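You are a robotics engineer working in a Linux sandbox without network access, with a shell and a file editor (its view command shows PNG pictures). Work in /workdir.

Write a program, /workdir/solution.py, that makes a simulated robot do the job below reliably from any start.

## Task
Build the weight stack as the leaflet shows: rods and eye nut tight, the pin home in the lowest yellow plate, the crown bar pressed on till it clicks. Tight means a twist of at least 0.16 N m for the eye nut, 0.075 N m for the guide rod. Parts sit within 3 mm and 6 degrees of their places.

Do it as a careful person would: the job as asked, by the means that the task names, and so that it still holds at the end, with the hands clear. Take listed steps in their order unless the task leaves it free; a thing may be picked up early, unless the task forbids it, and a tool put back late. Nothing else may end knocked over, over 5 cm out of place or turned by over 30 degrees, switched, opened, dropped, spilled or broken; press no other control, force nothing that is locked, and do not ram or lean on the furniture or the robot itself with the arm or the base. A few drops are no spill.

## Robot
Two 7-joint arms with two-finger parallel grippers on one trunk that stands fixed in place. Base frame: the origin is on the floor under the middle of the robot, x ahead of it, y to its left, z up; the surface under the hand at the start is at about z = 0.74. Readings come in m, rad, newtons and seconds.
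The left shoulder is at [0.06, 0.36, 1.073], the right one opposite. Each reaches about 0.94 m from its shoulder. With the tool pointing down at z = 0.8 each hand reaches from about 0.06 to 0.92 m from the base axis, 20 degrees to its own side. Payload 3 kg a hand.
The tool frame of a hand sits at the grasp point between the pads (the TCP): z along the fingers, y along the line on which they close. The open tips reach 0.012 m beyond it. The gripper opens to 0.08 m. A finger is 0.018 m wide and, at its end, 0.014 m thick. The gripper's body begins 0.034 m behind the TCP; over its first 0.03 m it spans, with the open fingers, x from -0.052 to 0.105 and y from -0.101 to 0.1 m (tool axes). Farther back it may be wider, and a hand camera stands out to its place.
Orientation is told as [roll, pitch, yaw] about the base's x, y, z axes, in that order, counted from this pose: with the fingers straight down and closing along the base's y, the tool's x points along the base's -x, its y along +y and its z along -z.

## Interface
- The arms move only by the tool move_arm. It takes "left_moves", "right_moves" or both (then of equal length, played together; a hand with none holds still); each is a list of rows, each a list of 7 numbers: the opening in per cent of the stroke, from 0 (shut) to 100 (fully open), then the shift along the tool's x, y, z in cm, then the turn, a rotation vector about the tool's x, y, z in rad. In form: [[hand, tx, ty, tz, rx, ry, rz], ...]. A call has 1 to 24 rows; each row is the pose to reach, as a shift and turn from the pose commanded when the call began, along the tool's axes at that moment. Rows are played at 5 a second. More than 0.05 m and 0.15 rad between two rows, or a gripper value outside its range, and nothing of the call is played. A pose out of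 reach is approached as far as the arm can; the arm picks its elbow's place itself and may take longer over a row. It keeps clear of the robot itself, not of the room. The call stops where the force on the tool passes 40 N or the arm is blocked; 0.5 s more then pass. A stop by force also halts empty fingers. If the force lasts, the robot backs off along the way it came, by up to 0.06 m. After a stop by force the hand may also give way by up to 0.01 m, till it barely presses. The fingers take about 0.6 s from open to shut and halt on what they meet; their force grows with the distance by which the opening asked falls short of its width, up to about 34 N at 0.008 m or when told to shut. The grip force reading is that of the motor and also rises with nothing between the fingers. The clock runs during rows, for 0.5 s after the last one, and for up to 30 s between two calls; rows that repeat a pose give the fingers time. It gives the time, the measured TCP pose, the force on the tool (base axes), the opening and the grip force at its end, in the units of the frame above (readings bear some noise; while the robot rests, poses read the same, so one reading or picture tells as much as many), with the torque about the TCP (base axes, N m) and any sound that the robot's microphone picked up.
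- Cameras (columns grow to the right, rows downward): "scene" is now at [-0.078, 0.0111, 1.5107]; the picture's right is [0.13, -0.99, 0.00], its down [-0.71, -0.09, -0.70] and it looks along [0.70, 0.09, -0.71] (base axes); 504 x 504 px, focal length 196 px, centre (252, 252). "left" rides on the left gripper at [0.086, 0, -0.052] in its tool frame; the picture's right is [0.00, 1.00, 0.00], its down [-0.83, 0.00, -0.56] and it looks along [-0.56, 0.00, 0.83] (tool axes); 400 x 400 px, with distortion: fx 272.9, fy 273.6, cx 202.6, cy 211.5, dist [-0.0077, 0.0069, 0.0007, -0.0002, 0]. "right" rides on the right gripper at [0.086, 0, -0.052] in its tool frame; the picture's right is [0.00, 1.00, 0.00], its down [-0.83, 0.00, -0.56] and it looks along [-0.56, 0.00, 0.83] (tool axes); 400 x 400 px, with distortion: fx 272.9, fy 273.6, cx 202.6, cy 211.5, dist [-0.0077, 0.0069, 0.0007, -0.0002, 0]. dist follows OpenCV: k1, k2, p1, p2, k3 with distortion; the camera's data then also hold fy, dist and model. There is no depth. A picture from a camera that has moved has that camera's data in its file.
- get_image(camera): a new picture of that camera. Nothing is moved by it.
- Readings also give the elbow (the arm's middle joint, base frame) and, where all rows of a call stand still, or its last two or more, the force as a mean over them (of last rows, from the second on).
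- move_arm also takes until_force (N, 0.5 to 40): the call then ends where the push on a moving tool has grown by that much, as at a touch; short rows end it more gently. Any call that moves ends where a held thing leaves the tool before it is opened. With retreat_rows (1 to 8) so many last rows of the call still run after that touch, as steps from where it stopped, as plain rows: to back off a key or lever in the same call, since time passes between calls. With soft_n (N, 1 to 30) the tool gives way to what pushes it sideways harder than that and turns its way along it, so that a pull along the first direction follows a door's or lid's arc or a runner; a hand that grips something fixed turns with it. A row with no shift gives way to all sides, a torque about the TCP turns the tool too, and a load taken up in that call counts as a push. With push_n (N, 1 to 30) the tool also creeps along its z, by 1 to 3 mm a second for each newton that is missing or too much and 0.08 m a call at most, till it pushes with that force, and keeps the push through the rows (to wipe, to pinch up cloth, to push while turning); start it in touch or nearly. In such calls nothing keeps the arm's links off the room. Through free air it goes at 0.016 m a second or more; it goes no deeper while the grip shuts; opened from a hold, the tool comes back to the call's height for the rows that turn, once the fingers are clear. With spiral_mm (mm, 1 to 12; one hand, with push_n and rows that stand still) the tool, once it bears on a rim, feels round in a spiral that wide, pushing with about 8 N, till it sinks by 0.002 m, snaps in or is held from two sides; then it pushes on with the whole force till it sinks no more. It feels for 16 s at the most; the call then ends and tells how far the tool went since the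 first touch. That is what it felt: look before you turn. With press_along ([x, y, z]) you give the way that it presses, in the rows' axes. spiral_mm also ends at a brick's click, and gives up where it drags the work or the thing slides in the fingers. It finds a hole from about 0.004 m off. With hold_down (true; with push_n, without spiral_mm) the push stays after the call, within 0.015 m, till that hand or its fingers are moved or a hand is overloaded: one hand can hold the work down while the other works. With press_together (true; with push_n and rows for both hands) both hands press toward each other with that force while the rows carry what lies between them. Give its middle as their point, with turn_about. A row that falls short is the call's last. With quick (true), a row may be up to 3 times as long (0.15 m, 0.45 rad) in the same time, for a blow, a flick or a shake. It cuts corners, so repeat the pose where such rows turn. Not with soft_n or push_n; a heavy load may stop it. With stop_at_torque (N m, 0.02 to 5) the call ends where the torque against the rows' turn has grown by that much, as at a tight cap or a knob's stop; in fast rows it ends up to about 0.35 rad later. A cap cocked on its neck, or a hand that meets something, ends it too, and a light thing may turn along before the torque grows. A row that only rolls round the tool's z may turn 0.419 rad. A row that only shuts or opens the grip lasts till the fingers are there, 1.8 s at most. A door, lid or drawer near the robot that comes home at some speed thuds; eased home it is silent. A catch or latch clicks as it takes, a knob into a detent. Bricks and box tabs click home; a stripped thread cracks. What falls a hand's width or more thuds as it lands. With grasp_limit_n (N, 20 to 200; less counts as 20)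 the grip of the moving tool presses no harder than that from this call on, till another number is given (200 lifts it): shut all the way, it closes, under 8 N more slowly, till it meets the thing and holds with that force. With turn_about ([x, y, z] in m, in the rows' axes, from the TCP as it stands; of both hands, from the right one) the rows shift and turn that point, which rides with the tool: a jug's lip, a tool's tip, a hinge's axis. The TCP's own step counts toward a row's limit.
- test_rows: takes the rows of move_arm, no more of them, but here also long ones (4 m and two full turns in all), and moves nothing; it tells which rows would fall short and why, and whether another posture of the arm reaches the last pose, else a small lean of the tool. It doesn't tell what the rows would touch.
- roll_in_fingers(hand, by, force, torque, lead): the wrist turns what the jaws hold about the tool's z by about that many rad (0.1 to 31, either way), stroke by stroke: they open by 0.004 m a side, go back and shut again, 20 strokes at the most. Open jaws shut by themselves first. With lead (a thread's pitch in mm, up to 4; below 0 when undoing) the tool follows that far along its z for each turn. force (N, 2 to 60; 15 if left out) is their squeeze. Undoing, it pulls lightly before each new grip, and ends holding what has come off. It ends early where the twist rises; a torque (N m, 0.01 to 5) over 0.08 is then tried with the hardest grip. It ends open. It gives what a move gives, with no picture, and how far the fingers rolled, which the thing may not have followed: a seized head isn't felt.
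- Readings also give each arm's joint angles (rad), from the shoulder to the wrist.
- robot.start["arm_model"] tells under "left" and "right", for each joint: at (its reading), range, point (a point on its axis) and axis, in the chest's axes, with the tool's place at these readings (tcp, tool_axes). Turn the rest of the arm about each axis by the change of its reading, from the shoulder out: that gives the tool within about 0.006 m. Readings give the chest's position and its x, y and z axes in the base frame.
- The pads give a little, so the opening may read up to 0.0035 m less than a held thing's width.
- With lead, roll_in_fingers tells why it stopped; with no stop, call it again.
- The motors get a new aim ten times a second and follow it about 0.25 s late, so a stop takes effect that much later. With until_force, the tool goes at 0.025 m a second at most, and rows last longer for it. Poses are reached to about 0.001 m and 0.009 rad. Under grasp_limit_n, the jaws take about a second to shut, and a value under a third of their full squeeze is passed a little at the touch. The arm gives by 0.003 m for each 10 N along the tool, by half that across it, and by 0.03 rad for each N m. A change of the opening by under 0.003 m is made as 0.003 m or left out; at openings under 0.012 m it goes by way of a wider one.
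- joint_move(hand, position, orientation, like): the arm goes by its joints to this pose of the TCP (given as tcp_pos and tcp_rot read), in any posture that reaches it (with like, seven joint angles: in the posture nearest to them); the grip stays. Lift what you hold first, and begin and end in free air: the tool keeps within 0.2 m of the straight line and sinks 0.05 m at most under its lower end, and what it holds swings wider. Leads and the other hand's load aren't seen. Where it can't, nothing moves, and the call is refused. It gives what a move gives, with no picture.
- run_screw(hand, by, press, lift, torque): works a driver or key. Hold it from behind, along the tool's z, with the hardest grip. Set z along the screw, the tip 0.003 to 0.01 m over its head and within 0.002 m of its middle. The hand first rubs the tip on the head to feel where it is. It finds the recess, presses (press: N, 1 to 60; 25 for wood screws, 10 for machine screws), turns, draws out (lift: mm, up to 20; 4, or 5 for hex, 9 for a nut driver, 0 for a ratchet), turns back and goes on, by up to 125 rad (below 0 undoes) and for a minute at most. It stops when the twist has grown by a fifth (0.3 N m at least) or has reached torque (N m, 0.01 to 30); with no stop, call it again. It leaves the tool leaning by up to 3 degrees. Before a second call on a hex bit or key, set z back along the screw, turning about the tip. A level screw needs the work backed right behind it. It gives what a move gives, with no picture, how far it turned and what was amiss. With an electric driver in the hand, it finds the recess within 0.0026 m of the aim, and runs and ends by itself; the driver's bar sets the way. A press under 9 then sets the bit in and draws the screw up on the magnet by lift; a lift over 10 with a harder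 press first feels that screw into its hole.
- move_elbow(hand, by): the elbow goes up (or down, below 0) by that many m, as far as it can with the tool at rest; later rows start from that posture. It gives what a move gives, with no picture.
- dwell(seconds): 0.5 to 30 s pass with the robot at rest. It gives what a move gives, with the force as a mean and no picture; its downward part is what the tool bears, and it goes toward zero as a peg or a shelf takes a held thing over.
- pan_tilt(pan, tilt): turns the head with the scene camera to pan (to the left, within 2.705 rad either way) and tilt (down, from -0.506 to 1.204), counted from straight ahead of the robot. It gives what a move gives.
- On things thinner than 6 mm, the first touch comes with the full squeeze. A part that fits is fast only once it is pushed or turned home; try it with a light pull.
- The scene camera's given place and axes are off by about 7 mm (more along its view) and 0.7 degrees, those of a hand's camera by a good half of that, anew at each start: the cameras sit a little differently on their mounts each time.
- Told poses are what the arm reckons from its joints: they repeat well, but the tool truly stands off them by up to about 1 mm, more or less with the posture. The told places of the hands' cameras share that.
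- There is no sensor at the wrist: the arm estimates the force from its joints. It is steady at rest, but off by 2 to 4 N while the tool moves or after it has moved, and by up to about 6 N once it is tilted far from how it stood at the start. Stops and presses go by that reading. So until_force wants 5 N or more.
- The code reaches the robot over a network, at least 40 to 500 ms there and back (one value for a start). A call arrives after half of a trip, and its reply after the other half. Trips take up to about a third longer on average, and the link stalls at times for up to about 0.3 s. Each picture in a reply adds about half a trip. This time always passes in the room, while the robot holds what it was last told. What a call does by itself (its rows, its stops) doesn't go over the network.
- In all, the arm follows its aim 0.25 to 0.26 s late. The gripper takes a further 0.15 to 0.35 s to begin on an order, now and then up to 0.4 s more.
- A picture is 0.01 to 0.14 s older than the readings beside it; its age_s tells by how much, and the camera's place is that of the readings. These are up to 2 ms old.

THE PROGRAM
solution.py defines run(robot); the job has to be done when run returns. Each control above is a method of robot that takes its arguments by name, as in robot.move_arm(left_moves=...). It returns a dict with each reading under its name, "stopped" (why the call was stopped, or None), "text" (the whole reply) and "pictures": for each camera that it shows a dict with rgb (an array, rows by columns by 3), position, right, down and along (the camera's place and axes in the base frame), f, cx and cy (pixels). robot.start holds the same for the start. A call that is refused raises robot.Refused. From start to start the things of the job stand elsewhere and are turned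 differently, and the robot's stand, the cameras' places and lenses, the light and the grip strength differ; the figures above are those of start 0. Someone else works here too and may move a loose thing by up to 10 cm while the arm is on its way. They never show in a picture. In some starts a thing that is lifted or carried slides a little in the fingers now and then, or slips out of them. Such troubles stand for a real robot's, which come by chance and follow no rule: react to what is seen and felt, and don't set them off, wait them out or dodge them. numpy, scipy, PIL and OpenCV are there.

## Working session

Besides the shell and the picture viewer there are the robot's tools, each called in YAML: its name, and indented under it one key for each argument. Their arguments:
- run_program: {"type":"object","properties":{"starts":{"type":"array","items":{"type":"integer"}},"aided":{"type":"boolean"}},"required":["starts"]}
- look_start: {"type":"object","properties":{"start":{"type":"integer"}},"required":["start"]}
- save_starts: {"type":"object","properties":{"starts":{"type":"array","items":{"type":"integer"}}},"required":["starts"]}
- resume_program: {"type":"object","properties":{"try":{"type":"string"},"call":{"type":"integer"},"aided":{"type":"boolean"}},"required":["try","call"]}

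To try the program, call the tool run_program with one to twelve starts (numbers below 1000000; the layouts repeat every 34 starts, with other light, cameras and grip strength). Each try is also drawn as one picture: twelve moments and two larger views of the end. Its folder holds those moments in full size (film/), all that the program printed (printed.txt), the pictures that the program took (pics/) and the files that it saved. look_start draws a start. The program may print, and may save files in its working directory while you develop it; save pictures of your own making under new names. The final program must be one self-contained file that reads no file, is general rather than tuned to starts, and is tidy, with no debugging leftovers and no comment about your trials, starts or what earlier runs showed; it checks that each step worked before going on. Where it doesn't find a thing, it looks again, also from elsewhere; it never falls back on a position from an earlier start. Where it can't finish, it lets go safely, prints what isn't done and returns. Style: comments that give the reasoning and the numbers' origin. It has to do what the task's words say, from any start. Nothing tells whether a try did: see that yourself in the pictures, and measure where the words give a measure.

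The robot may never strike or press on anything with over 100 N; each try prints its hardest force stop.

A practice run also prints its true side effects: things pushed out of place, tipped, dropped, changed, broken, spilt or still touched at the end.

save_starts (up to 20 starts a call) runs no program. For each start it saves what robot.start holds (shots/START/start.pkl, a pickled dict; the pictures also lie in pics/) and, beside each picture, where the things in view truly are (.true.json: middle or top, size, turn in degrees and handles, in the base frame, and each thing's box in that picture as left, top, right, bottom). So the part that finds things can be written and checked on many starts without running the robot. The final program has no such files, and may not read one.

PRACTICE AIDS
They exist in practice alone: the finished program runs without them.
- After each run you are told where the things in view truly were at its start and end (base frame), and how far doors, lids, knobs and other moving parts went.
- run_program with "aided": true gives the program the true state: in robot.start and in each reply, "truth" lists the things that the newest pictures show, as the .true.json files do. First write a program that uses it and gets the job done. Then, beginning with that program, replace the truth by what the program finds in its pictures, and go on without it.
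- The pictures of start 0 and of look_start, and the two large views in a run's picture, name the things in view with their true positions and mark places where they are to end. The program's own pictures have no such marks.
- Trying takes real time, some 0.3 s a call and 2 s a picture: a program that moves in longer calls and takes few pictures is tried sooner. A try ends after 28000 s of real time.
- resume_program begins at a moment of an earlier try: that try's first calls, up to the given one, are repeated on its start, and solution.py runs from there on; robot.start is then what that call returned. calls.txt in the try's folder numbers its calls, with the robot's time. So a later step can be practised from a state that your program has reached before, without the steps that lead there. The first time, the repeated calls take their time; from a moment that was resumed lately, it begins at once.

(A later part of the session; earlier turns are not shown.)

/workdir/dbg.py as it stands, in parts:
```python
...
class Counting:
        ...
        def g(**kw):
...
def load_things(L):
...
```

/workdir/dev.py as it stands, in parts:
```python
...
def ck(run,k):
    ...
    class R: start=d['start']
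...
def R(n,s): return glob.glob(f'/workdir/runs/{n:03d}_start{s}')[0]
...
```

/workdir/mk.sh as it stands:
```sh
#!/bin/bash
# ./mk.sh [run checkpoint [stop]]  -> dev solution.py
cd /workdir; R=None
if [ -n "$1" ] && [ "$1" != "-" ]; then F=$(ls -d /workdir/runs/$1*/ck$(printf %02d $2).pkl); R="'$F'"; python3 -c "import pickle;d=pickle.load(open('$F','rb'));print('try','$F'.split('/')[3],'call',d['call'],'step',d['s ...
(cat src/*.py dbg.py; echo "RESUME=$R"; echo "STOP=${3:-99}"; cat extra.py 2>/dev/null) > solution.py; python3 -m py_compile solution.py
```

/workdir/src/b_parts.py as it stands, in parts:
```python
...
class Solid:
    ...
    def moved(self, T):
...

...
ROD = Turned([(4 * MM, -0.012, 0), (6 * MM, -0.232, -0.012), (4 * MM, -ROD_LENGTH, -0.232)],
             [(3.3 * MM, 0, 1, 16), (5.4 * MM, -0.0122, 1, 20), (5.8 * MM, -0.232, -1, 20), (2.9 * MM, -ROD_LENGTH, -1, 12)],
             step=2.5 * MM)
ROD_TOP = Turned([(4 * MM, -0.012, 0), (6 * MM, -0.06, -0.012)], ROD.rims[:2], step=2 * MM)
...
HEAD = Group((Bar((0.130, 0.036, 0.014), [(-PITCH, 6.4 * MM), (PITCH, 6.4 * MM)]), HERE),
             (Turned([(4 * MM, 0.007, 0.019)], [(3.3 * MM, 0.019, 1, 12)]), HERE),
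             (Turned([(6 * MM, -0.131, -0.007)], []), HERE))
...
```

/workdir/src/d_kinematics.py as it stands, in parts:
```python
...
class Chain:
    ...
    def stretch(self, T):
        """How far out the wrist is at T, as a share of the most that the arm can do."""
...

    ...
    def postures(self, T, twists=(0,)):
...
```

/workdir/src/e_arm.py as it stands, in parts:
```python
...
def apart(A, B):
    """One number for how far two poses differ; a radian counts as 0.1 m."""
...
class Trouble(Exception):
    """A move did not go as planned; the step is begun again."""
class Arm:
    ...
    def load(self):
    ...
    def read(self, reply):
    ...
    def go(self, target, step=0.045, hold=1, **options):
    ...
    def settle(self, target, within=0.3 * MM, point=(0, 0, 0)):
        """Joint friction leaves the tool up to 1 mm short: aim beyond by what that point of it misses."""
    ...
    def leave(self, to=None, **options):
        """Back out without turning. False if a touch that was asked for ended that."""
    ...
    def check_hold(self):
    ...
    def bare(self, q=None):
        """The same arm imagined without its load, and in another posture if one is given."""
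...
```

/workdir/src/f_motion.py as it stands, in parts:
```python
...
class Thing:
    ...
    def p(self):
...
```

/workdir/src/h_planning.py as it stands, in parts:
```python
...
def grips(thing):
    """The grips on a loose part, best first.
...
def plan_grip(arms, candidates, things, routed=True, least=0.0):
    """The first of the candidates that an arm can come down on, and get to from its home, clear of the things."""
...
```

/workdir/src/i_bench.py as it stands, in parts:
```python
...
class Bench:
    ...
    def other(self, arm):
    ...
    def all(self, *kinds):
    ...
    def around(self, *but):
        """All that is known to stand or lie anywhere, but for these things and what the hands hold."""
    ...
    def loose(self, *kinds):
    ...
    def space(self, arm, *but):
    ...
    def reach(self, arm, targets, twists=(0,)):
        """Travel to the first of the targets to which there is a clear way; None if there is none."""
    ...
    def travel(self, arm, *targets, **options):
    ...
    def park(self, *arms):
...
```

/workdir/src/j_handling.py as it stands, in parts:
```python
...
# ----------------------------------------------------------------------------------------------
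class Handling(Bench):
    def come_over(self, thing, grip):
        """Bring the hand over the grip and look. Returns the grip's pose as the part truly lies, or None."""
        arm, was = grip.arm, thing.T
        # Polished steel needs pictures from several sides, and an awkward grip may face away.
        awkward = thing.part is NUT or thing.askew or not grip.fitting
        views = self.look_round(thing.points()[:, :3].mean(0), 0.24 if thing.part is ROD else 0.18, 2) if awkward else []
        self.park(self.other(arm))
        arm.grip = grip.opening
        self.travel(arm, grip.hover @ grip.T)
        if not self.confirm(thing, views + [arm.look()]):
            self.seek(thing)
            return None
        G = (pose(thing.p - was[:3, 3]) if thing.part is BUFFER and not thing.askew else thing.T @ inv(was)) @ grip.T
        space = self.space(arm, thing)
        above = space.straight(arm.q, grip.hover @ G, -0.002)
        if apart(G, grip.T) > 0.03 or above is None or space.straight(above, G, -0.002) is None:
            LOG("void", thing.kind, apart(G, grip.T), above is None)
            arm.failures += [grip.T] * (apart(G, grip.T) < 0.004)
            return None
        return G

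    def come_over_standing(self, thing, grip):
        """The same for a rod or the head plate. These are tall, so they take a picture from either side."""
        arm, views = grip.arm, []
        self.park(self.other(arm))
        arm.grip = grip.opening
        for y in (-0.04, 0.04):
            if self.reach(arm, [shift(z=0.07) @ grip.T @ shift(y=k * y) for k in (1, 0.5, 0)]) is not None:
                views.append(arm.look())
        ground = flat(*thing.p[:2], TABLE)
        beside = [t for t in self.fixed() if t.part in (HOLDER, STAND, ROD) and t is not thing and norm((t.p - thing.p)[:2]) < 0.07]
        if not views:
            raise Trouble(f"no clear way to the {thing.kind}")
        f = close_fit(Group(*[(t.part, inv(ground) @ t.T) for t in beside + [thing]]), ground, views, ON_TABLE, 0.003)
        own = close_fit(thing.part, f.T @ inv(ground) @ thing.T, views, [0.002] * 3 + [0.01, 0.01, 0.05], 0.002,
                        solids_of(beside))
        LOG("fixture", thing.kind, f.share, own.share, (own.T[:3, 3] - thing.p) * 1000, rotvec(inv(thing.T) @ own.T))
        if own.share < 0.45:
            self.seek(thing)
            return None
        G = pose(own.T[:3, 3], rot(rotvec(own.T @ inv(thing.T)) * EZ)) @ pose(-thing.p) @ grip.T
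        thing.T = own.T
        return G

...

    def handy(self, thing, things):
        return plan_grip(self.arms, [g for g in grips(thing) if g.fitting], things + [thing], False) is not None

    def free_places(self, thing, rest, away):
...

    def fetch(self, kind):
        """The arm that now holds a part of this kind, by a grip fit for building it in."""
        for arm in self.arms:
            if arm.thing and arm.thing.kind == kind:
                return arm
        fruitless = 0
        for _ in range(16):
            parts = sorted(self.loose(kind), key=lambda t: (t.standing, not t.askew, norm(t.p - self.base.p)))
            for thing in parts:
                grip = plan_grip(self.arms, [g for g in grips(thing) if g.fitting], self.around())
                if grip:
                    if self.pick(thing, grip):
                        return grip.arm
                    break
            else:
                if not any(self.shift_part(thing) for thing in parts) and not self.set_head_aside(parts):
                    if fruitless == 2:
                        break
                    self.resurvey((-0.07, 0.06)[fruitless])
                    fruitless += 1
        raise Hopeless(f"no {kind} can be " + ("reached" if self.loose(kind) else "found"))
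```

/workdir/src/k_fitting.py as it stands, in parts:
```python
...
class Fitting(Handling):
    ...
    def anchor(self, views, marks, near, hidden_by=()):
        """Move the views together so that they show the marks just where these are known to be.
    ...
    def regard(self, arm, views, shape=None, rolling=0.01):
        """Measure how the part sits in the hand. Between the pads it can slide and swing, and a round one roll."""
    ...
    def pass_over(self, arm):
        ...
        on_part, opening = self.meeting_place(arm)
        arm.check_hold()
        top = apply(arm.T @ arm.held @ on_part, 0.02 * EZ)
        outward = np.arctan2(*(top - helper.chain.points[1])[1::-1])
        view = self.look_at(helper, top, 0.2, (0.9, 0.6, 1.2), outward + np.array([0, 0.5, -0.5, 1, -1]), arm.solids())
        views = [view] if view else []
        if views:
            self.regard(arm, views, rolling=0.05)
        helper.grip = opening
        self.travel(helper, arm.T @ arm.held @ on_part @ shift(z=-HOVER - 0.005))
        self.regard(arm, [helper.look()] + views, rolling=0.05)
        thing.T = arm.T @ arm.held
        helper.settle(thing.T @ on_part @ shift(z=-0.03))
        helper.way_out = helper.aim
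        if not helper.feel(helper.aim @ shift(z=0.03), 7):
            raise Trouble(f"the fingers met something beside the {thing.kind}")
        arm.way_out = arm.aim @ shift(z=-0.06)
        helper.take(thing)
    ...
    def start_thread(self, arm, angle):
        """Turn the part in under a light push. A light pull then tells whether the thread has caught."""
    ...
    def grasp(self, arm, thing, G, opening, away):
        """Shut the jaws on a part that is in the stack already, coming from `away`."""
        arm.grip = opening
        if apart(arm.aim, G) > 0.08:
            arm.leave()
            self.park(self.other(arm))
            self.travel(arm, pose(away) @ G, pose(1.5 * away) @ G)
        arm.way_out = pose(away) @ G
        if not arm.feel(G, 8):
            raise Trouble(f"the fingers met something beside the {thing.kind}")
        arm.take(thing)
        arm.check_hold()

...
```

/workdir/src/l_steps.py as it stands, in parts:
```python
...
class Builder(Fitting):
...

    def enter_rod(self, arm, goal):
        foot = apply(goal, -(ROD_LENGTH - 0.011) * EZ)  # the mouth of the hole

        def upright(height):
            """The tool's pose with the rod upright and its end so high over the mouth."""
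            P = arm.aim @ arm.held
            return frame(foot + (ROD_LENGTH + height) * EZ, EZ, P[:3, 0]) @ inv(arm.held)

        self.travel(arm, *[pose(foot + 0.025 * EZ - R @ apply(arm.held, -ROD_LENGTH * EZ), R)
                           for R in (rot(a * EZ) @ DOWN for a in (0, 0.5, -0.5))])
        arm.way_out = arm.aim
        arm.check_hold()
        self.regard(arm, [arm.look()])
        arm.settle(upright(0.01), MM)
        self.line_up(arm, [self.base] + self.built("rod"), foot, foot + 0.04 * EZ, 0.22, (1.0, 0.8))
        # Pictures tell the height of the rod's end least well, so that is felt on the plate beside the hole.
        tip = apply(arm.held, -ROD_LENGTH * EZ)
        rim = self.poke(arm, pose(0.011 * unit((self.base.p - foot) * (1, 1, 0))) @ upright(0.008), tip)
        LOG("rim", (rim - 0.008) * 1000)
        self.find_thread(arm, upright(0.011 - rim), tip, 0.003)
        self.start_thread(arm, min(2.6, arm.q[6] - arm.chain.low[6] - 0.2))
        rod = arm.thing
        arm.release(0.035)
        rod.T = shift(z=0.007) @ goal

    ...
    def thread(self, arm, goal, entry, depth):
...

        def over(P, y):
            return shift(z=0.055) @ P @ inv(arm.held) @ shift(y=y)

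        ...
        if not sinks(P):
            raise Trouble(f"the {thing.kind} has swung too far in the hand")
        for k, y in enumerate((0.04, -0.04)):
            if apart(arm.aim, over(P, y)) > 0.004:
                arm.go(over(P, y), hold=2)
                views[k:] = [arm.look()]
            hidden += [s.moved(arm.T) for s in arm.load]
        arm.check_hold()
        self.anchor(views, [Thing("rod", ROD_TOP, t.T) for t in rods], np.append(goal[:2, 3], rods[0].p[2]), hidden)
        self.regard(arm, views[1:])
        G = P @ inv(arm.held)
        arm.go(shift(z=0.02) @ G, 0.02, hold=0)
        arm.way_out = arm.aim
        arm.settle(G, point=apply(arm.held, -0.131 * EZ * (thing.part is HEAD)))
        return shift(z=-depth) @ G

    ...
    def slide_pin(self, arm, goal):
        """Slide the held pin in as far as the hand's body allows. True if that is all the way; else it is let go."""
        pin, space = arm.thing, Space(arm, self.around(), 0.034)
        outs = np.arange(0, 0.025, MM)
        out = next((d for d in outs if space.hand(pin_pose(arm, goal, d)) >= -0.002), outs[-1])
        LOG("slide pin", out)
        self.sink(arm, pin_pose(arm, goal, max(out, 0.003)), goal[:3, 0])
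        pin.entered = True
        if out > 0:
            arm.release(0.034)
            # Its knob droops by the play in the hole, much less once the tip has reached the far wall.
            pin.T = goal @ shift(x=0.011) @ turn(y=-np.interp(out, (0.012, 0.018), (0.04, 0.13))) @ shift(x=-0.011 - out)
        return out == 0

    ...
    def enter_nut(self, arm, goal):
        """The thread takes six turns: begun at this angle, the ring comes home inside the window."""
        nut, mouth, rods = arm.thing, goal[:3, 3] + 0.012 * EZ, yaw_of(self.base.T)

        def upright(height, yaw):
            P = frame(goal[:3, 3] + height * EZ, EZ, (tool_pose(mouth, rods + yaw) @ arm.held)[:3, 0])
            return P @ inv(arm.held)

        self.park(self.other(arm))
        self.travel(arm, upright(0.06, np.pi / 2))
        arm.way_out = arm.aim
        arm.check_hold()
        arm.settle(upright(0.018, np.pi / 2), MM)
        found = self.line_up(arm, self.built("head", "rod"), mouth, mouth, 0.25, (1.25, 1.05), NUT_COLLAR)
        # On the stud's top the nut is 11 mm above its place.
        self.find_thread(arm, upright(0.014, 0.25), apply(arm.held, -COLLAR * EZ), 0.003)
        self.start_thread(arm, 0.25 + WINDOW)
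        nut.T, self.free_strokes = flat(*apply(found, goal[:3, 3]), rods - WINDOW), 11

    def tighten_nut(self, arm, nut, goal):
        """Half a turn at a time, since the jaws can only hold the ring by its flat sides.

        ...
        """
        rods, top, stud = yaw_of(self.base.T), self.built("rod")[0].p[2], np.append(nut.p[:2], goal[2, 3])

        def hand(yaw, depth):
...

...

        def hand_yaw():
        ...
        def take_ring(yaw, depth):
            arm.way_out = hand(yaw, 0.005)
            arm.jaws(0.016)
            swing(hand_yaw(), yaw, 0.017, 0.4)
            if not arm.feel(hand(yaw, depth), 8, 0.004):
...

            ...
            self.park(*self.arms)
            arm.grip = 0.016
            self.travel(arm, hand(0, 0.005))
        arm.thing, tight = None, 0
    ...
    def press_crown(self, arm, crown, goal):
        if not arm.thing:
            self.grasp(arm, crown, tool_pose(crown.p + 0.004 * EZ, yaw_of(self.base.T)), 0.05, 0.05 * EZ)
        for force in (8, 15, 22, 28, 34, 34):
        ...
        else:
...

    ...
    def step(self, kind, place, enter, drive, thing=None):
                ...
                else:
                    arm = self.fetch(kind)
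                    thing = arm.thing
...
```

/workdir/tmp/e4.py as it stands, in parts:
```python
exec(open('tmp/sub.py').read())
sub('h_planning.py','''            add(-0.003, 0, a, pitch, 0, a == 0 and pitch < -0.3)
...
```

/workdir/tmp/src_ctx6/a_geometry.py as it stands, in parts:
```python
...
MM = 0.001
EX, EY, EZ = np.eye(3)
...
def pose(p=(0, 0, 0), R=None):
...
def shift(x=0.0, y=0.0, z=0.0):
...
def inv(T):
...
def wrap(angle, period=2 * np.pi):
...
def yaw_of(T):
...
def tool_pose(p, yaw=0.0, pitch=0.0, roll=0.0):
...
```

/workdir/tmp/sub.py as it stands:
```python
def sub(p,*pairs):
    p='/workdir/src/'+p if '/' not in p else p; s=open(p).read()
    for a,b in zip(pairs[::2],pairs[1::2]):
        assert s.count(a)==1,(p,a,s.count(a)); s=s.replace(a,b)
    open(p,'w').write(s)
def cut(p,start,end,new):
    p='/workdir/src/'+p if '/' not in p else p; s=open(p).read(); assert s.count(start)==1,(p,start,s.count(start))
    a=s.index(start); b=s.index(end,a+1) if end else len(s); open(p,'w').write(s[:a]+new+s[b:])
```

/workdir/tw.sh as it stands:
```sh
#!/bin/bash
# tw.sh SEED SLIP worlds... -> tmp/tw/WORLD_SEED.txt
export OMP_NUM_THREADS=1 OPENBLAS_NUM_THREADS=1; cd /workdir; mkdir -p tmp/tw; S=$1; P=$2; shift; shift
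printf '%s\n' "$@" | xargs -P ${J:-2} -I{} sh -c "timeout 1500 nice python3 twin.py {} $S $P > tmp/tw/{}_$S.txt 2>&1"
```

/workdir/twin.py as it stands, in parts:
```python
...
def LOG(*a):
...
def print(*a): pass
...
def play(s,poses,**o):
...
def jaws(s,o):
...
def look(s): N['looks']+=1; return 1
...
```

```bash
cd /workdir && python3 - <<'E'
exec(open('tmp/sub.py').read())
L='src/l_steps.py'
sub(L,'''        self.start_thread(arm, min(2.6, arm.q[6] - arm.chain.low[6] - 0.2))
''','''        room = arm.q[6] - arm.chain.low[6] if arm is self.left else arm.chain.high[6] - arm.q[6]
        self.start_thread(arm, min(2.6, room - 0.2))
''',
'''    def enter_rod(self, arm, goal):
''','''    def rods_yaw(self, arm):
        """The tool's yaw along the rods' line, the camera on the arm's own side: the wrist's range lies about that."""
        return wrap(yaw_of(self.base.T) + arm.sign * np.pi / 2, np.pi) - arm.sign * np.pi / 2

    def enter_rod(self, arm, goal):
''',
'''goal[:3, 3] + 0.012 * EZ, yaw_of(self.base.T)''','''goal[:3, 3] + 0.012 * EZ, self.rods_yaw(arm)''',
'''self.travel(arm, upright(0.06, np.pi / 2))''','''self.travel(arm, upright(0.06, arm.sign * np.pi / 2))''',
'''arm.settle(upright(0.018, np.pi / 2), MM)''','''arm.settle(upright(0.018, arm.sign * np.pi / 2), MM)''',
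'''rods, top, stud = yaw_of(self.base.T), self''','''rods, top, stud = self.rods_yaw(arm), self''',
'''tool_pose(crown.p + 0.004 * EZ, yaw_of(self.base.T))''','''tool_pose(crown.p + 0.004 * EZ, self.rods_yaw(arm))''',
'''arm = self.fetch(kind)''','''arm = self.fetch(kind, goal)''')
cut(L,'        def over(P, y):','        self.anchor(views, [Thing("rod", ROD_TOP','''        def sides(P):
            """Two poses 80 mm apart over the rods, drawn in where the arm's length asks for it."""
            pairs = ([shift(z=0.055) @ P @ inv(arm.held) @ shift(y=middle + y) for y in (0.04, -0.04)]
                     for middle in (0, 0.02, -0.02, 0.04, -0.04))
            return next((pair for pair in pairs if all(arm.chain.postures(T) for T in pair)), [])

        def sinks(P):
            return bare.hand(shift(z=-depth) @ P @ inv(arm.held)) >= -0.003

        self.park(self.other(arm))
        # The camera goes to the arm's own side, which leaves the other side to the other hand.
        for P in sorted(places, key=lambda P: -arm.sign * (P @ inv(arm.held))[1, 0]):
            if sinks(P) and self.reach(arm, sides(P)[:1]) is not None:
                break
        else:
            raise Trouble(f"no way to bring the {thing.kind} over the rods")
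        arm.play([arm.aim])
        arm.check_hold()
        views, hidden = [arm.look()], []
        self.regard(arm, views)
        if not sinks(P) or not sides(P):
            raise Trouble(f"the {thing.kind} has swung too far in the hand")
        for k, T in enumerate(sides(P)):
            if apart(arm.aim, T) > 0.004:
                arm.go(T, hold=2)
                views[k:] = [arm.look()]
            hidden += [s.moved(arm.T) for s in arm.load]
        arm.check_hold()
''')
H='src/j_handling.py'
sub(H,'''class Handling(Bench):
''','''class Handling(Bench):
    wanted = None, []  # the kind of part that is to be built in next, and the arms that reach its place

''',
'''    def handy(self, thing, things):
        return plan_grip(self.arms, [g for g in grips(thing) if g.fitting], things + [thing], False) is not None
''','''    def fitting_grip(self, thing, things, routed=True):
        """A grip by which the part can be built in, be it after passing it to the other hand."""
        kind, arms = self.wanted
        if thing.kind != kind:
            arms = self.arms
        elif thing.part in (ROD, HEAD) and not thing.standing:
            arms = [self.other(arm) for arm in arms]
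        return plan_grip(arms, [g for g in grips(thing) if g.fitting], things, routed)

    def handy(self, thing, things):
        return self.fitting_grip(thing, things + [thing], False) is not None
''',
'''    def fetch(self, kind):
        """The arm that now holds a part of this kind, by a grip fit for building it in."""
''','''    def fetch(self, kind, goal):
        """The arm that now holds a part of this kind, by a grip fit for building it in at goal."""
        over = tool_pose((*goal[:2, 3], self.base.p[2] + 0.32))  # as high as the hand goes over the rods
        shortest = min(arm.chain.stretch(over) for arm in self.arms)
        self.wanted = kind, [arm for arm in self.arms if arm.chain.stretch(over) <= max(0.985, shortest)]
''',
'''                grip = plan_grip(self.arms, [g for g in grips(thing) if g.fitting], self.around())
''','''                grip = self.fitting_grip(thing, self.around())
''')
E
cat > tmp/n1.py <<'E'
import json,glob,collections
C=collections.defaultdict(list)
for s in range(34):
    f=glob.glob(f'shots/{s}/pics/*scene*.true.json')[0]; d=json.load(open(f))
    for t in d:
        if 'base' in t['name']: C[tuple(round(x,2) for x in t['centre'][:2])].append(s)
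for k in sorted(C): print(k,C[k])
E
python3 tmp/n1.py; python3 twin.py 35_13 0 0 v > tmp/tw/v.txt 2>&1; grep -n -m3 -B3 TROUBLE tmp/tw/v.txt | cut -c1-200; tail -1 tmp/tw/v.txt
```

```text
4-  [2] drag crown left [0.845 0.098 0.746] [0.815 0.098 0.746] 0.000 [ 0.28  -0.093 -0.955]
5-  [3] put aside crown [0.688 0.326 0.746] 0.000 0.000 True
6-  [11] put aside red [ 0.663 -0.249  0.746] 0.000 0.000 True
7:  [15] TROUBLE no clear way for the right arm
8:  [19] TROUBLE no clear way for the right arm
9:  [23] TROUBLE no clear way for the right arm
RESULT 35_13 seed 0: FAIL step 9 Hopeless('the yellow could not be put in its place') cpu 76 {'calls': 309, 'looks': 86}Traceback (most recent call last):
  File "/workdir/tmp/n1.py", line 6, in <module>
    if 'base' in t['name']: C[tuple(round(x,2) for x in t['centre'][:2])].append(s)
                 ~^^^^^^^^
TypeError: string indices must be integers, not 'str'
```

```bash
cd /workdir && cat > tmp/n1.py <<'E'
import json,glob,collections
C=collections.defaultdict(list)
for s in range(34):
    d=[]
    for f in glob.glob(f'shots/{s}/pics/*.true.json'):
        x=json.load(open(f)); d+= x if isinstance(x,list) else [t for v in x.values() if isinstance(v,list) for t in v if isinstance(t,dict)]
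    for t in d:
        if 'base' in t['name']: C[tuple(round(x,2) for x in t['centre'][:2])].append(s); break
for k in sorted(C): print(k,C[k])
E
python3 tmp/n1.py; cat > tmp/n2.py <<'E'
exec(open('/workdir/dev.py').read())
b=ck(R(35,13),1); d=pickle.load(open('tmp/fail_35_13_0.pkl','rb')); b.things=load_things(d['things']); b.base=b.all('base')[0]
for a in b.arms: a.q=a.home_posture; a.T=a.aim=a.home; a.opening=a.grip=.08
print([(t.kind,t.p[:2].round(3),round(yaw_of(t.T),2)) for t in b.loose('yellow')], b.all('stand')[0].p)
for t in b.loose('yellow'):
    g=plan_grip(b.arms,grips(t),b.around())
    if g:
        arm=g.arm; arm.grip=arm.opening=g.opening; T=g.hover@g.T; sp=b.space(arm)
        print(g.arm.side,g.fitting,g.T,g.opening,g.above,arm.chain.stretch(T),sp.hand(T),arm.chain.postures(T))
        arm.opening=.08; sp=b.space(arm); print(sp.hand(T))
E
python3 tmp/n2.py
```

```text
[('yellow', array([0.923, 0.417]), 1.64), ('yellow', array([ 0.879, -0.229]), 1.66)] [ 0.795  -0.2943  0.74  ]
```

```bash
cd /workdir && python3 - <<'E'
exec(open('tmp/sub.py').read())
H='src/j_handling.py'
sub(H,'''        arm.grip = grip.opening
        self.travel(arm, grip.hover @ grip.T)
        if not self.confirm''','''        arm.jaws(grip.opening)
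        if self.reach(arm, [grip.hover @ grip.T]) is None:
            LOG("void", "no way", thing.kind)
            arm.failures.append(grip.T)
            return None
        if not self.confirm''',
'''        arm.grip = grip.opening
        for y in (-0.04, 0.04):''','''        arm.jaws(grip.opening)
        for y in (-0.04, 0.04):''',
'''        if not views:
            raise Trouble(f"no clear way to the {thing.kind}")
''','''        if not views:
            arm.failures.append(grip.T)
            return None
''',
'''                arm.grip = 0.0
''','''                arm.jaws(0.0)
''')
sub('src/k_fitting.py','''        helper.grip = opening
''','''        helper.jaws(opening)
''','''        arm.grip = opening
        if apart(arm.aim, G) > 0.08:
            arm.leave()
            self.park(self.other(arm))
''','''        if apart(arm.aim, G) > 0.08:
            arm.leave()
            self.park(self.other(arm))
            arm.jaws(opening)
''','''        arm.way_out = pose(away) @ G
''','''        arm.way_out, arm.grip = pose(away) @ G, opening
''')
sub('src/l_steps.py','''self.travel(arm, upright(0.06, arm.sign * np.pi / 2))''','''self.travel(arm, *[upright(height, arm.sign * np.pi / 2) for height in (0.06, 0.075, 0.09)])''',
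'''            arm.grip = 0.016
            self.travel(arm, hand(0, 0.005))''','''            arm.jaws(0.016)
            self.travel(arm, hand(0, 0.005), hand(0.2, 0.005))''')
E
grep -n "helper.grip = \|helper.grip" src/l_steps.py; ls shots/0 shots/0/pics; python3 -c "
import json;print(str(json.load(open('/workdir/shots/0/pics/000_scene.true.json')))[:1500])"
(./tw.sh 0 0 35_13 35_2 37_18 37_26 35_7 35_21; tail -n 6 tmp/tw/{35_13,35_2,37_18,37_26,35_7,35_21}_0.txt | cut -c1-200)
```

```text
131:        outward, helper.grip = goal[:3, 0] * np.sign(goal[1, 0]) * helper.sign, 0.05
132:        space = Space(helper, self.around(thing) + [self.other(helper).bare()], helper.grip)
142:        LOG("helper grip", helper.opening, helper.squeeze, helper.force)
shots/0:
pics
start.pkl

shots/0/pics:
000_left.json
000_left.png
000_left.true.json
000_right.json
000_right.png
000_right.true.json
000_scene.json
000_scene.png
000_scene.true.json
{'time_s': 0.0, 'things': [{'name': 'red stack plate', 'centre': [0.884, 0.419, 0.746], 'size': [0.13, 0.036, 0.012], 'yaw': 112.0, 'tilt': 0, 'foot_top_z': [0.74, 0.752]}, {'name': 'red stack plate', 'centre': [0.566, -0.106, 0.746], 'size': [0.13, 0.036, 0.012], 'yaw': -3.0, 'tilt': 0, 'foot_top_z': [0.74, 0.752], 'box': [289, 260, 298, 283]}, {'name': 'red stack plate', 'centre': [0.573, 0.593, 0.746], 'size': [0.13, 0.036, 0.012], 'yaw': 106.0, 'tilt': 0, 'foot_top_z': [0.74, 0.752], 'box': [145, 253, 172, 262]}, {'name': 'red stack plate', 'centre': [0.725, -0.1, 0.746], 'size': [0.13, 0.036, 0.012], 'yaw': -91.0, 'tilt': 0, 'foot_top_z': [0.74, 0.752], 'box': [279, 245, 304, 253]}, {'name': 'yellow stack plate', 'centre': [0.602, -0.044, 0.746], 'size': [0.13, 0.036, 0.012], 'yaw': 2.0, 'tilt': 0, 'foot_top_z': [0.74, 0.752], 'box': [277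, 255, 285, 276]}, {'name': 'yellow stack plate', 'centre': [0.497, 0.41, 0.746], 'size': [0.13, 0.036, 0.012], 'yaw': -160.0, 'tilt': 0, 'foot_top_z': [0.74, 0.752], 'box': [183, 261, 191, 284]}, {'name': 'yellow stack plate', 'centre': [0.574, -0.264, 0.746], 'size': [0.13, 0.036, 0.012], 'yaw': -159.0, 'tilt': 0, 'foot_top_z': [0.74, 0.752], 'box': [317, 262, 337, 285]}, {'name': 'green stack plate', 'centre': [0.892, 0.577, 0.746], 'size': [0.13, 0.036, 0.012], 'yaw': 33.0, 'tilt': 0, 'foot_top_z': [0.74, 0.752], 'box': [181, 215, 189, 228]}, {'name': 'green stack plate', 'centre': [0.587, -0.176, 0.746], 'size': [0.13, 0.036, 0.012]
==> tmp/tw/35_13_0.txt <==
  [40] put aside green [0.738 0.551 0.746] 3.142 0.000 True
  [42] void pin 0.000 False
  [42] slide pin 0.016
  [42] slide pin 0.001
  [42] slide pin 0.000
RESULT 35_13 seed 0: OK cpu 45 {'calls': 615, 'looks': 125, 'rolled': 3.101592653589793}

==> tmp/tw/35_2_0.txt <==
  [28] put aside green [0.58  0.225 0.746] -0.000 0.000 True
  [29] slide pin 0.012
  [29] slide pin 0.000
  [30] pass left nut
  [32] drag buffer right [ 0.894 -0.343  0.747] [ 0.864 -0.343  0.747] 0.000 [ 0.295  0.006 -0.955]
RESULT 35_2 seed 0: OK cpu 33 {'calls': 571, 'looks': 109, 'rolled': 3.101592653589793}

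==> tmp/tw/37_18_0.txt <==
  [17] drag yellow left [ 0.588 -0.224  0.746] [ 0.483 -0.224  0.746] 0.080 [ 0.  0. -1.]
  [19] put aside yellow [ 0.455 -0.225  0.746] -0.000 0.000 True
  [23] slide pin 0.012
  [23] slide pin 0.000
  [23] pass right nut
RESULT 37_18 seed 0: OK cpu 27 {'calls': 572, 'looks': 110, 'rolled': 3.101592653589793}

==> tmp/tw/37_26_0.txt <==
  [13] put aside yellow [ 0.531 -0.2    0.746] 0.000 0.000 True
  [15] put aside green [0.631 0.55  0.746] 0.000 0.000 True
  [17] slide pin 0.012
  [17] slide pin 0.000
  [17] pass left nut
RESULT 37_26 seed 0: OK cpu 20 {'calls': 575, 'looks': 107, 'rolled': 3.101592653589792}

==> tmp/tw/35_7_0.txt <==
  [11] put aside green [0.69  0.401 0.746] -0.000 0.000 True
  [13] slide pin 0.012
  [13] slide pin 0.000
  [14] drag nut right [ 0.832 -0.404  0.751] [ 0.832 -0.359  0.751] 0.000 [ 0.  0. -1.]
  [14] pass right nut
RESULT 35_7 seed 0: OK cpu 17 {'calls': 573, 'looks': 107, 'rolled': 3.101592653589793}

==> tmp/tw/35_21_0.txt <==
  [21] put aside yellow [ 0.663 -0.325  0.746] 0.000 0.000 True
  [22] drag yellow left [0.888 0.356 0.746] [0.858 0.461 0.746] 0.000 [ 0.296 -0.001 -0.955]
  [27] slide pin 0.012
  [27] slide pin 0.000
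  [27] pass right nut
RESULT 35_21 seed 0: OK cpu 30 {'calls': 614, 'looks': 120, 'rolled': 3.1015926535897935}
```

```bash
cd /workdir && python3 - <<'E'
exec(open('tmp/sub.py').read())
sub('src/l_steps.py','''        if out > 0:
''','''        if out > MM:
''','return out == 0','return out <= MM')
E
rm -f extra.py; ./mk.sh; rm -rf tmp/src_ctx9; cp -r src tmp/src_ctx9
W="35_0 35_2 35_4 35_6 35_7 35_8 35_10 35_13 35_21 35_22 35_30 35_31 37_11 37_14 37_15 37_16 37_18 37_19 37_20 37_23 37_25 37_26 37_27 37_28 24_1 w3 w5 w9 w12 w17 w24 w32"; echo $W > tmp/worlds
nohup sh -c "J=1 ./tw.sh 0 0 $W; J=1 ./tw.sh 1 0.15 $W" > /dev/null 2>&1 &
```

```text
(no output)
```

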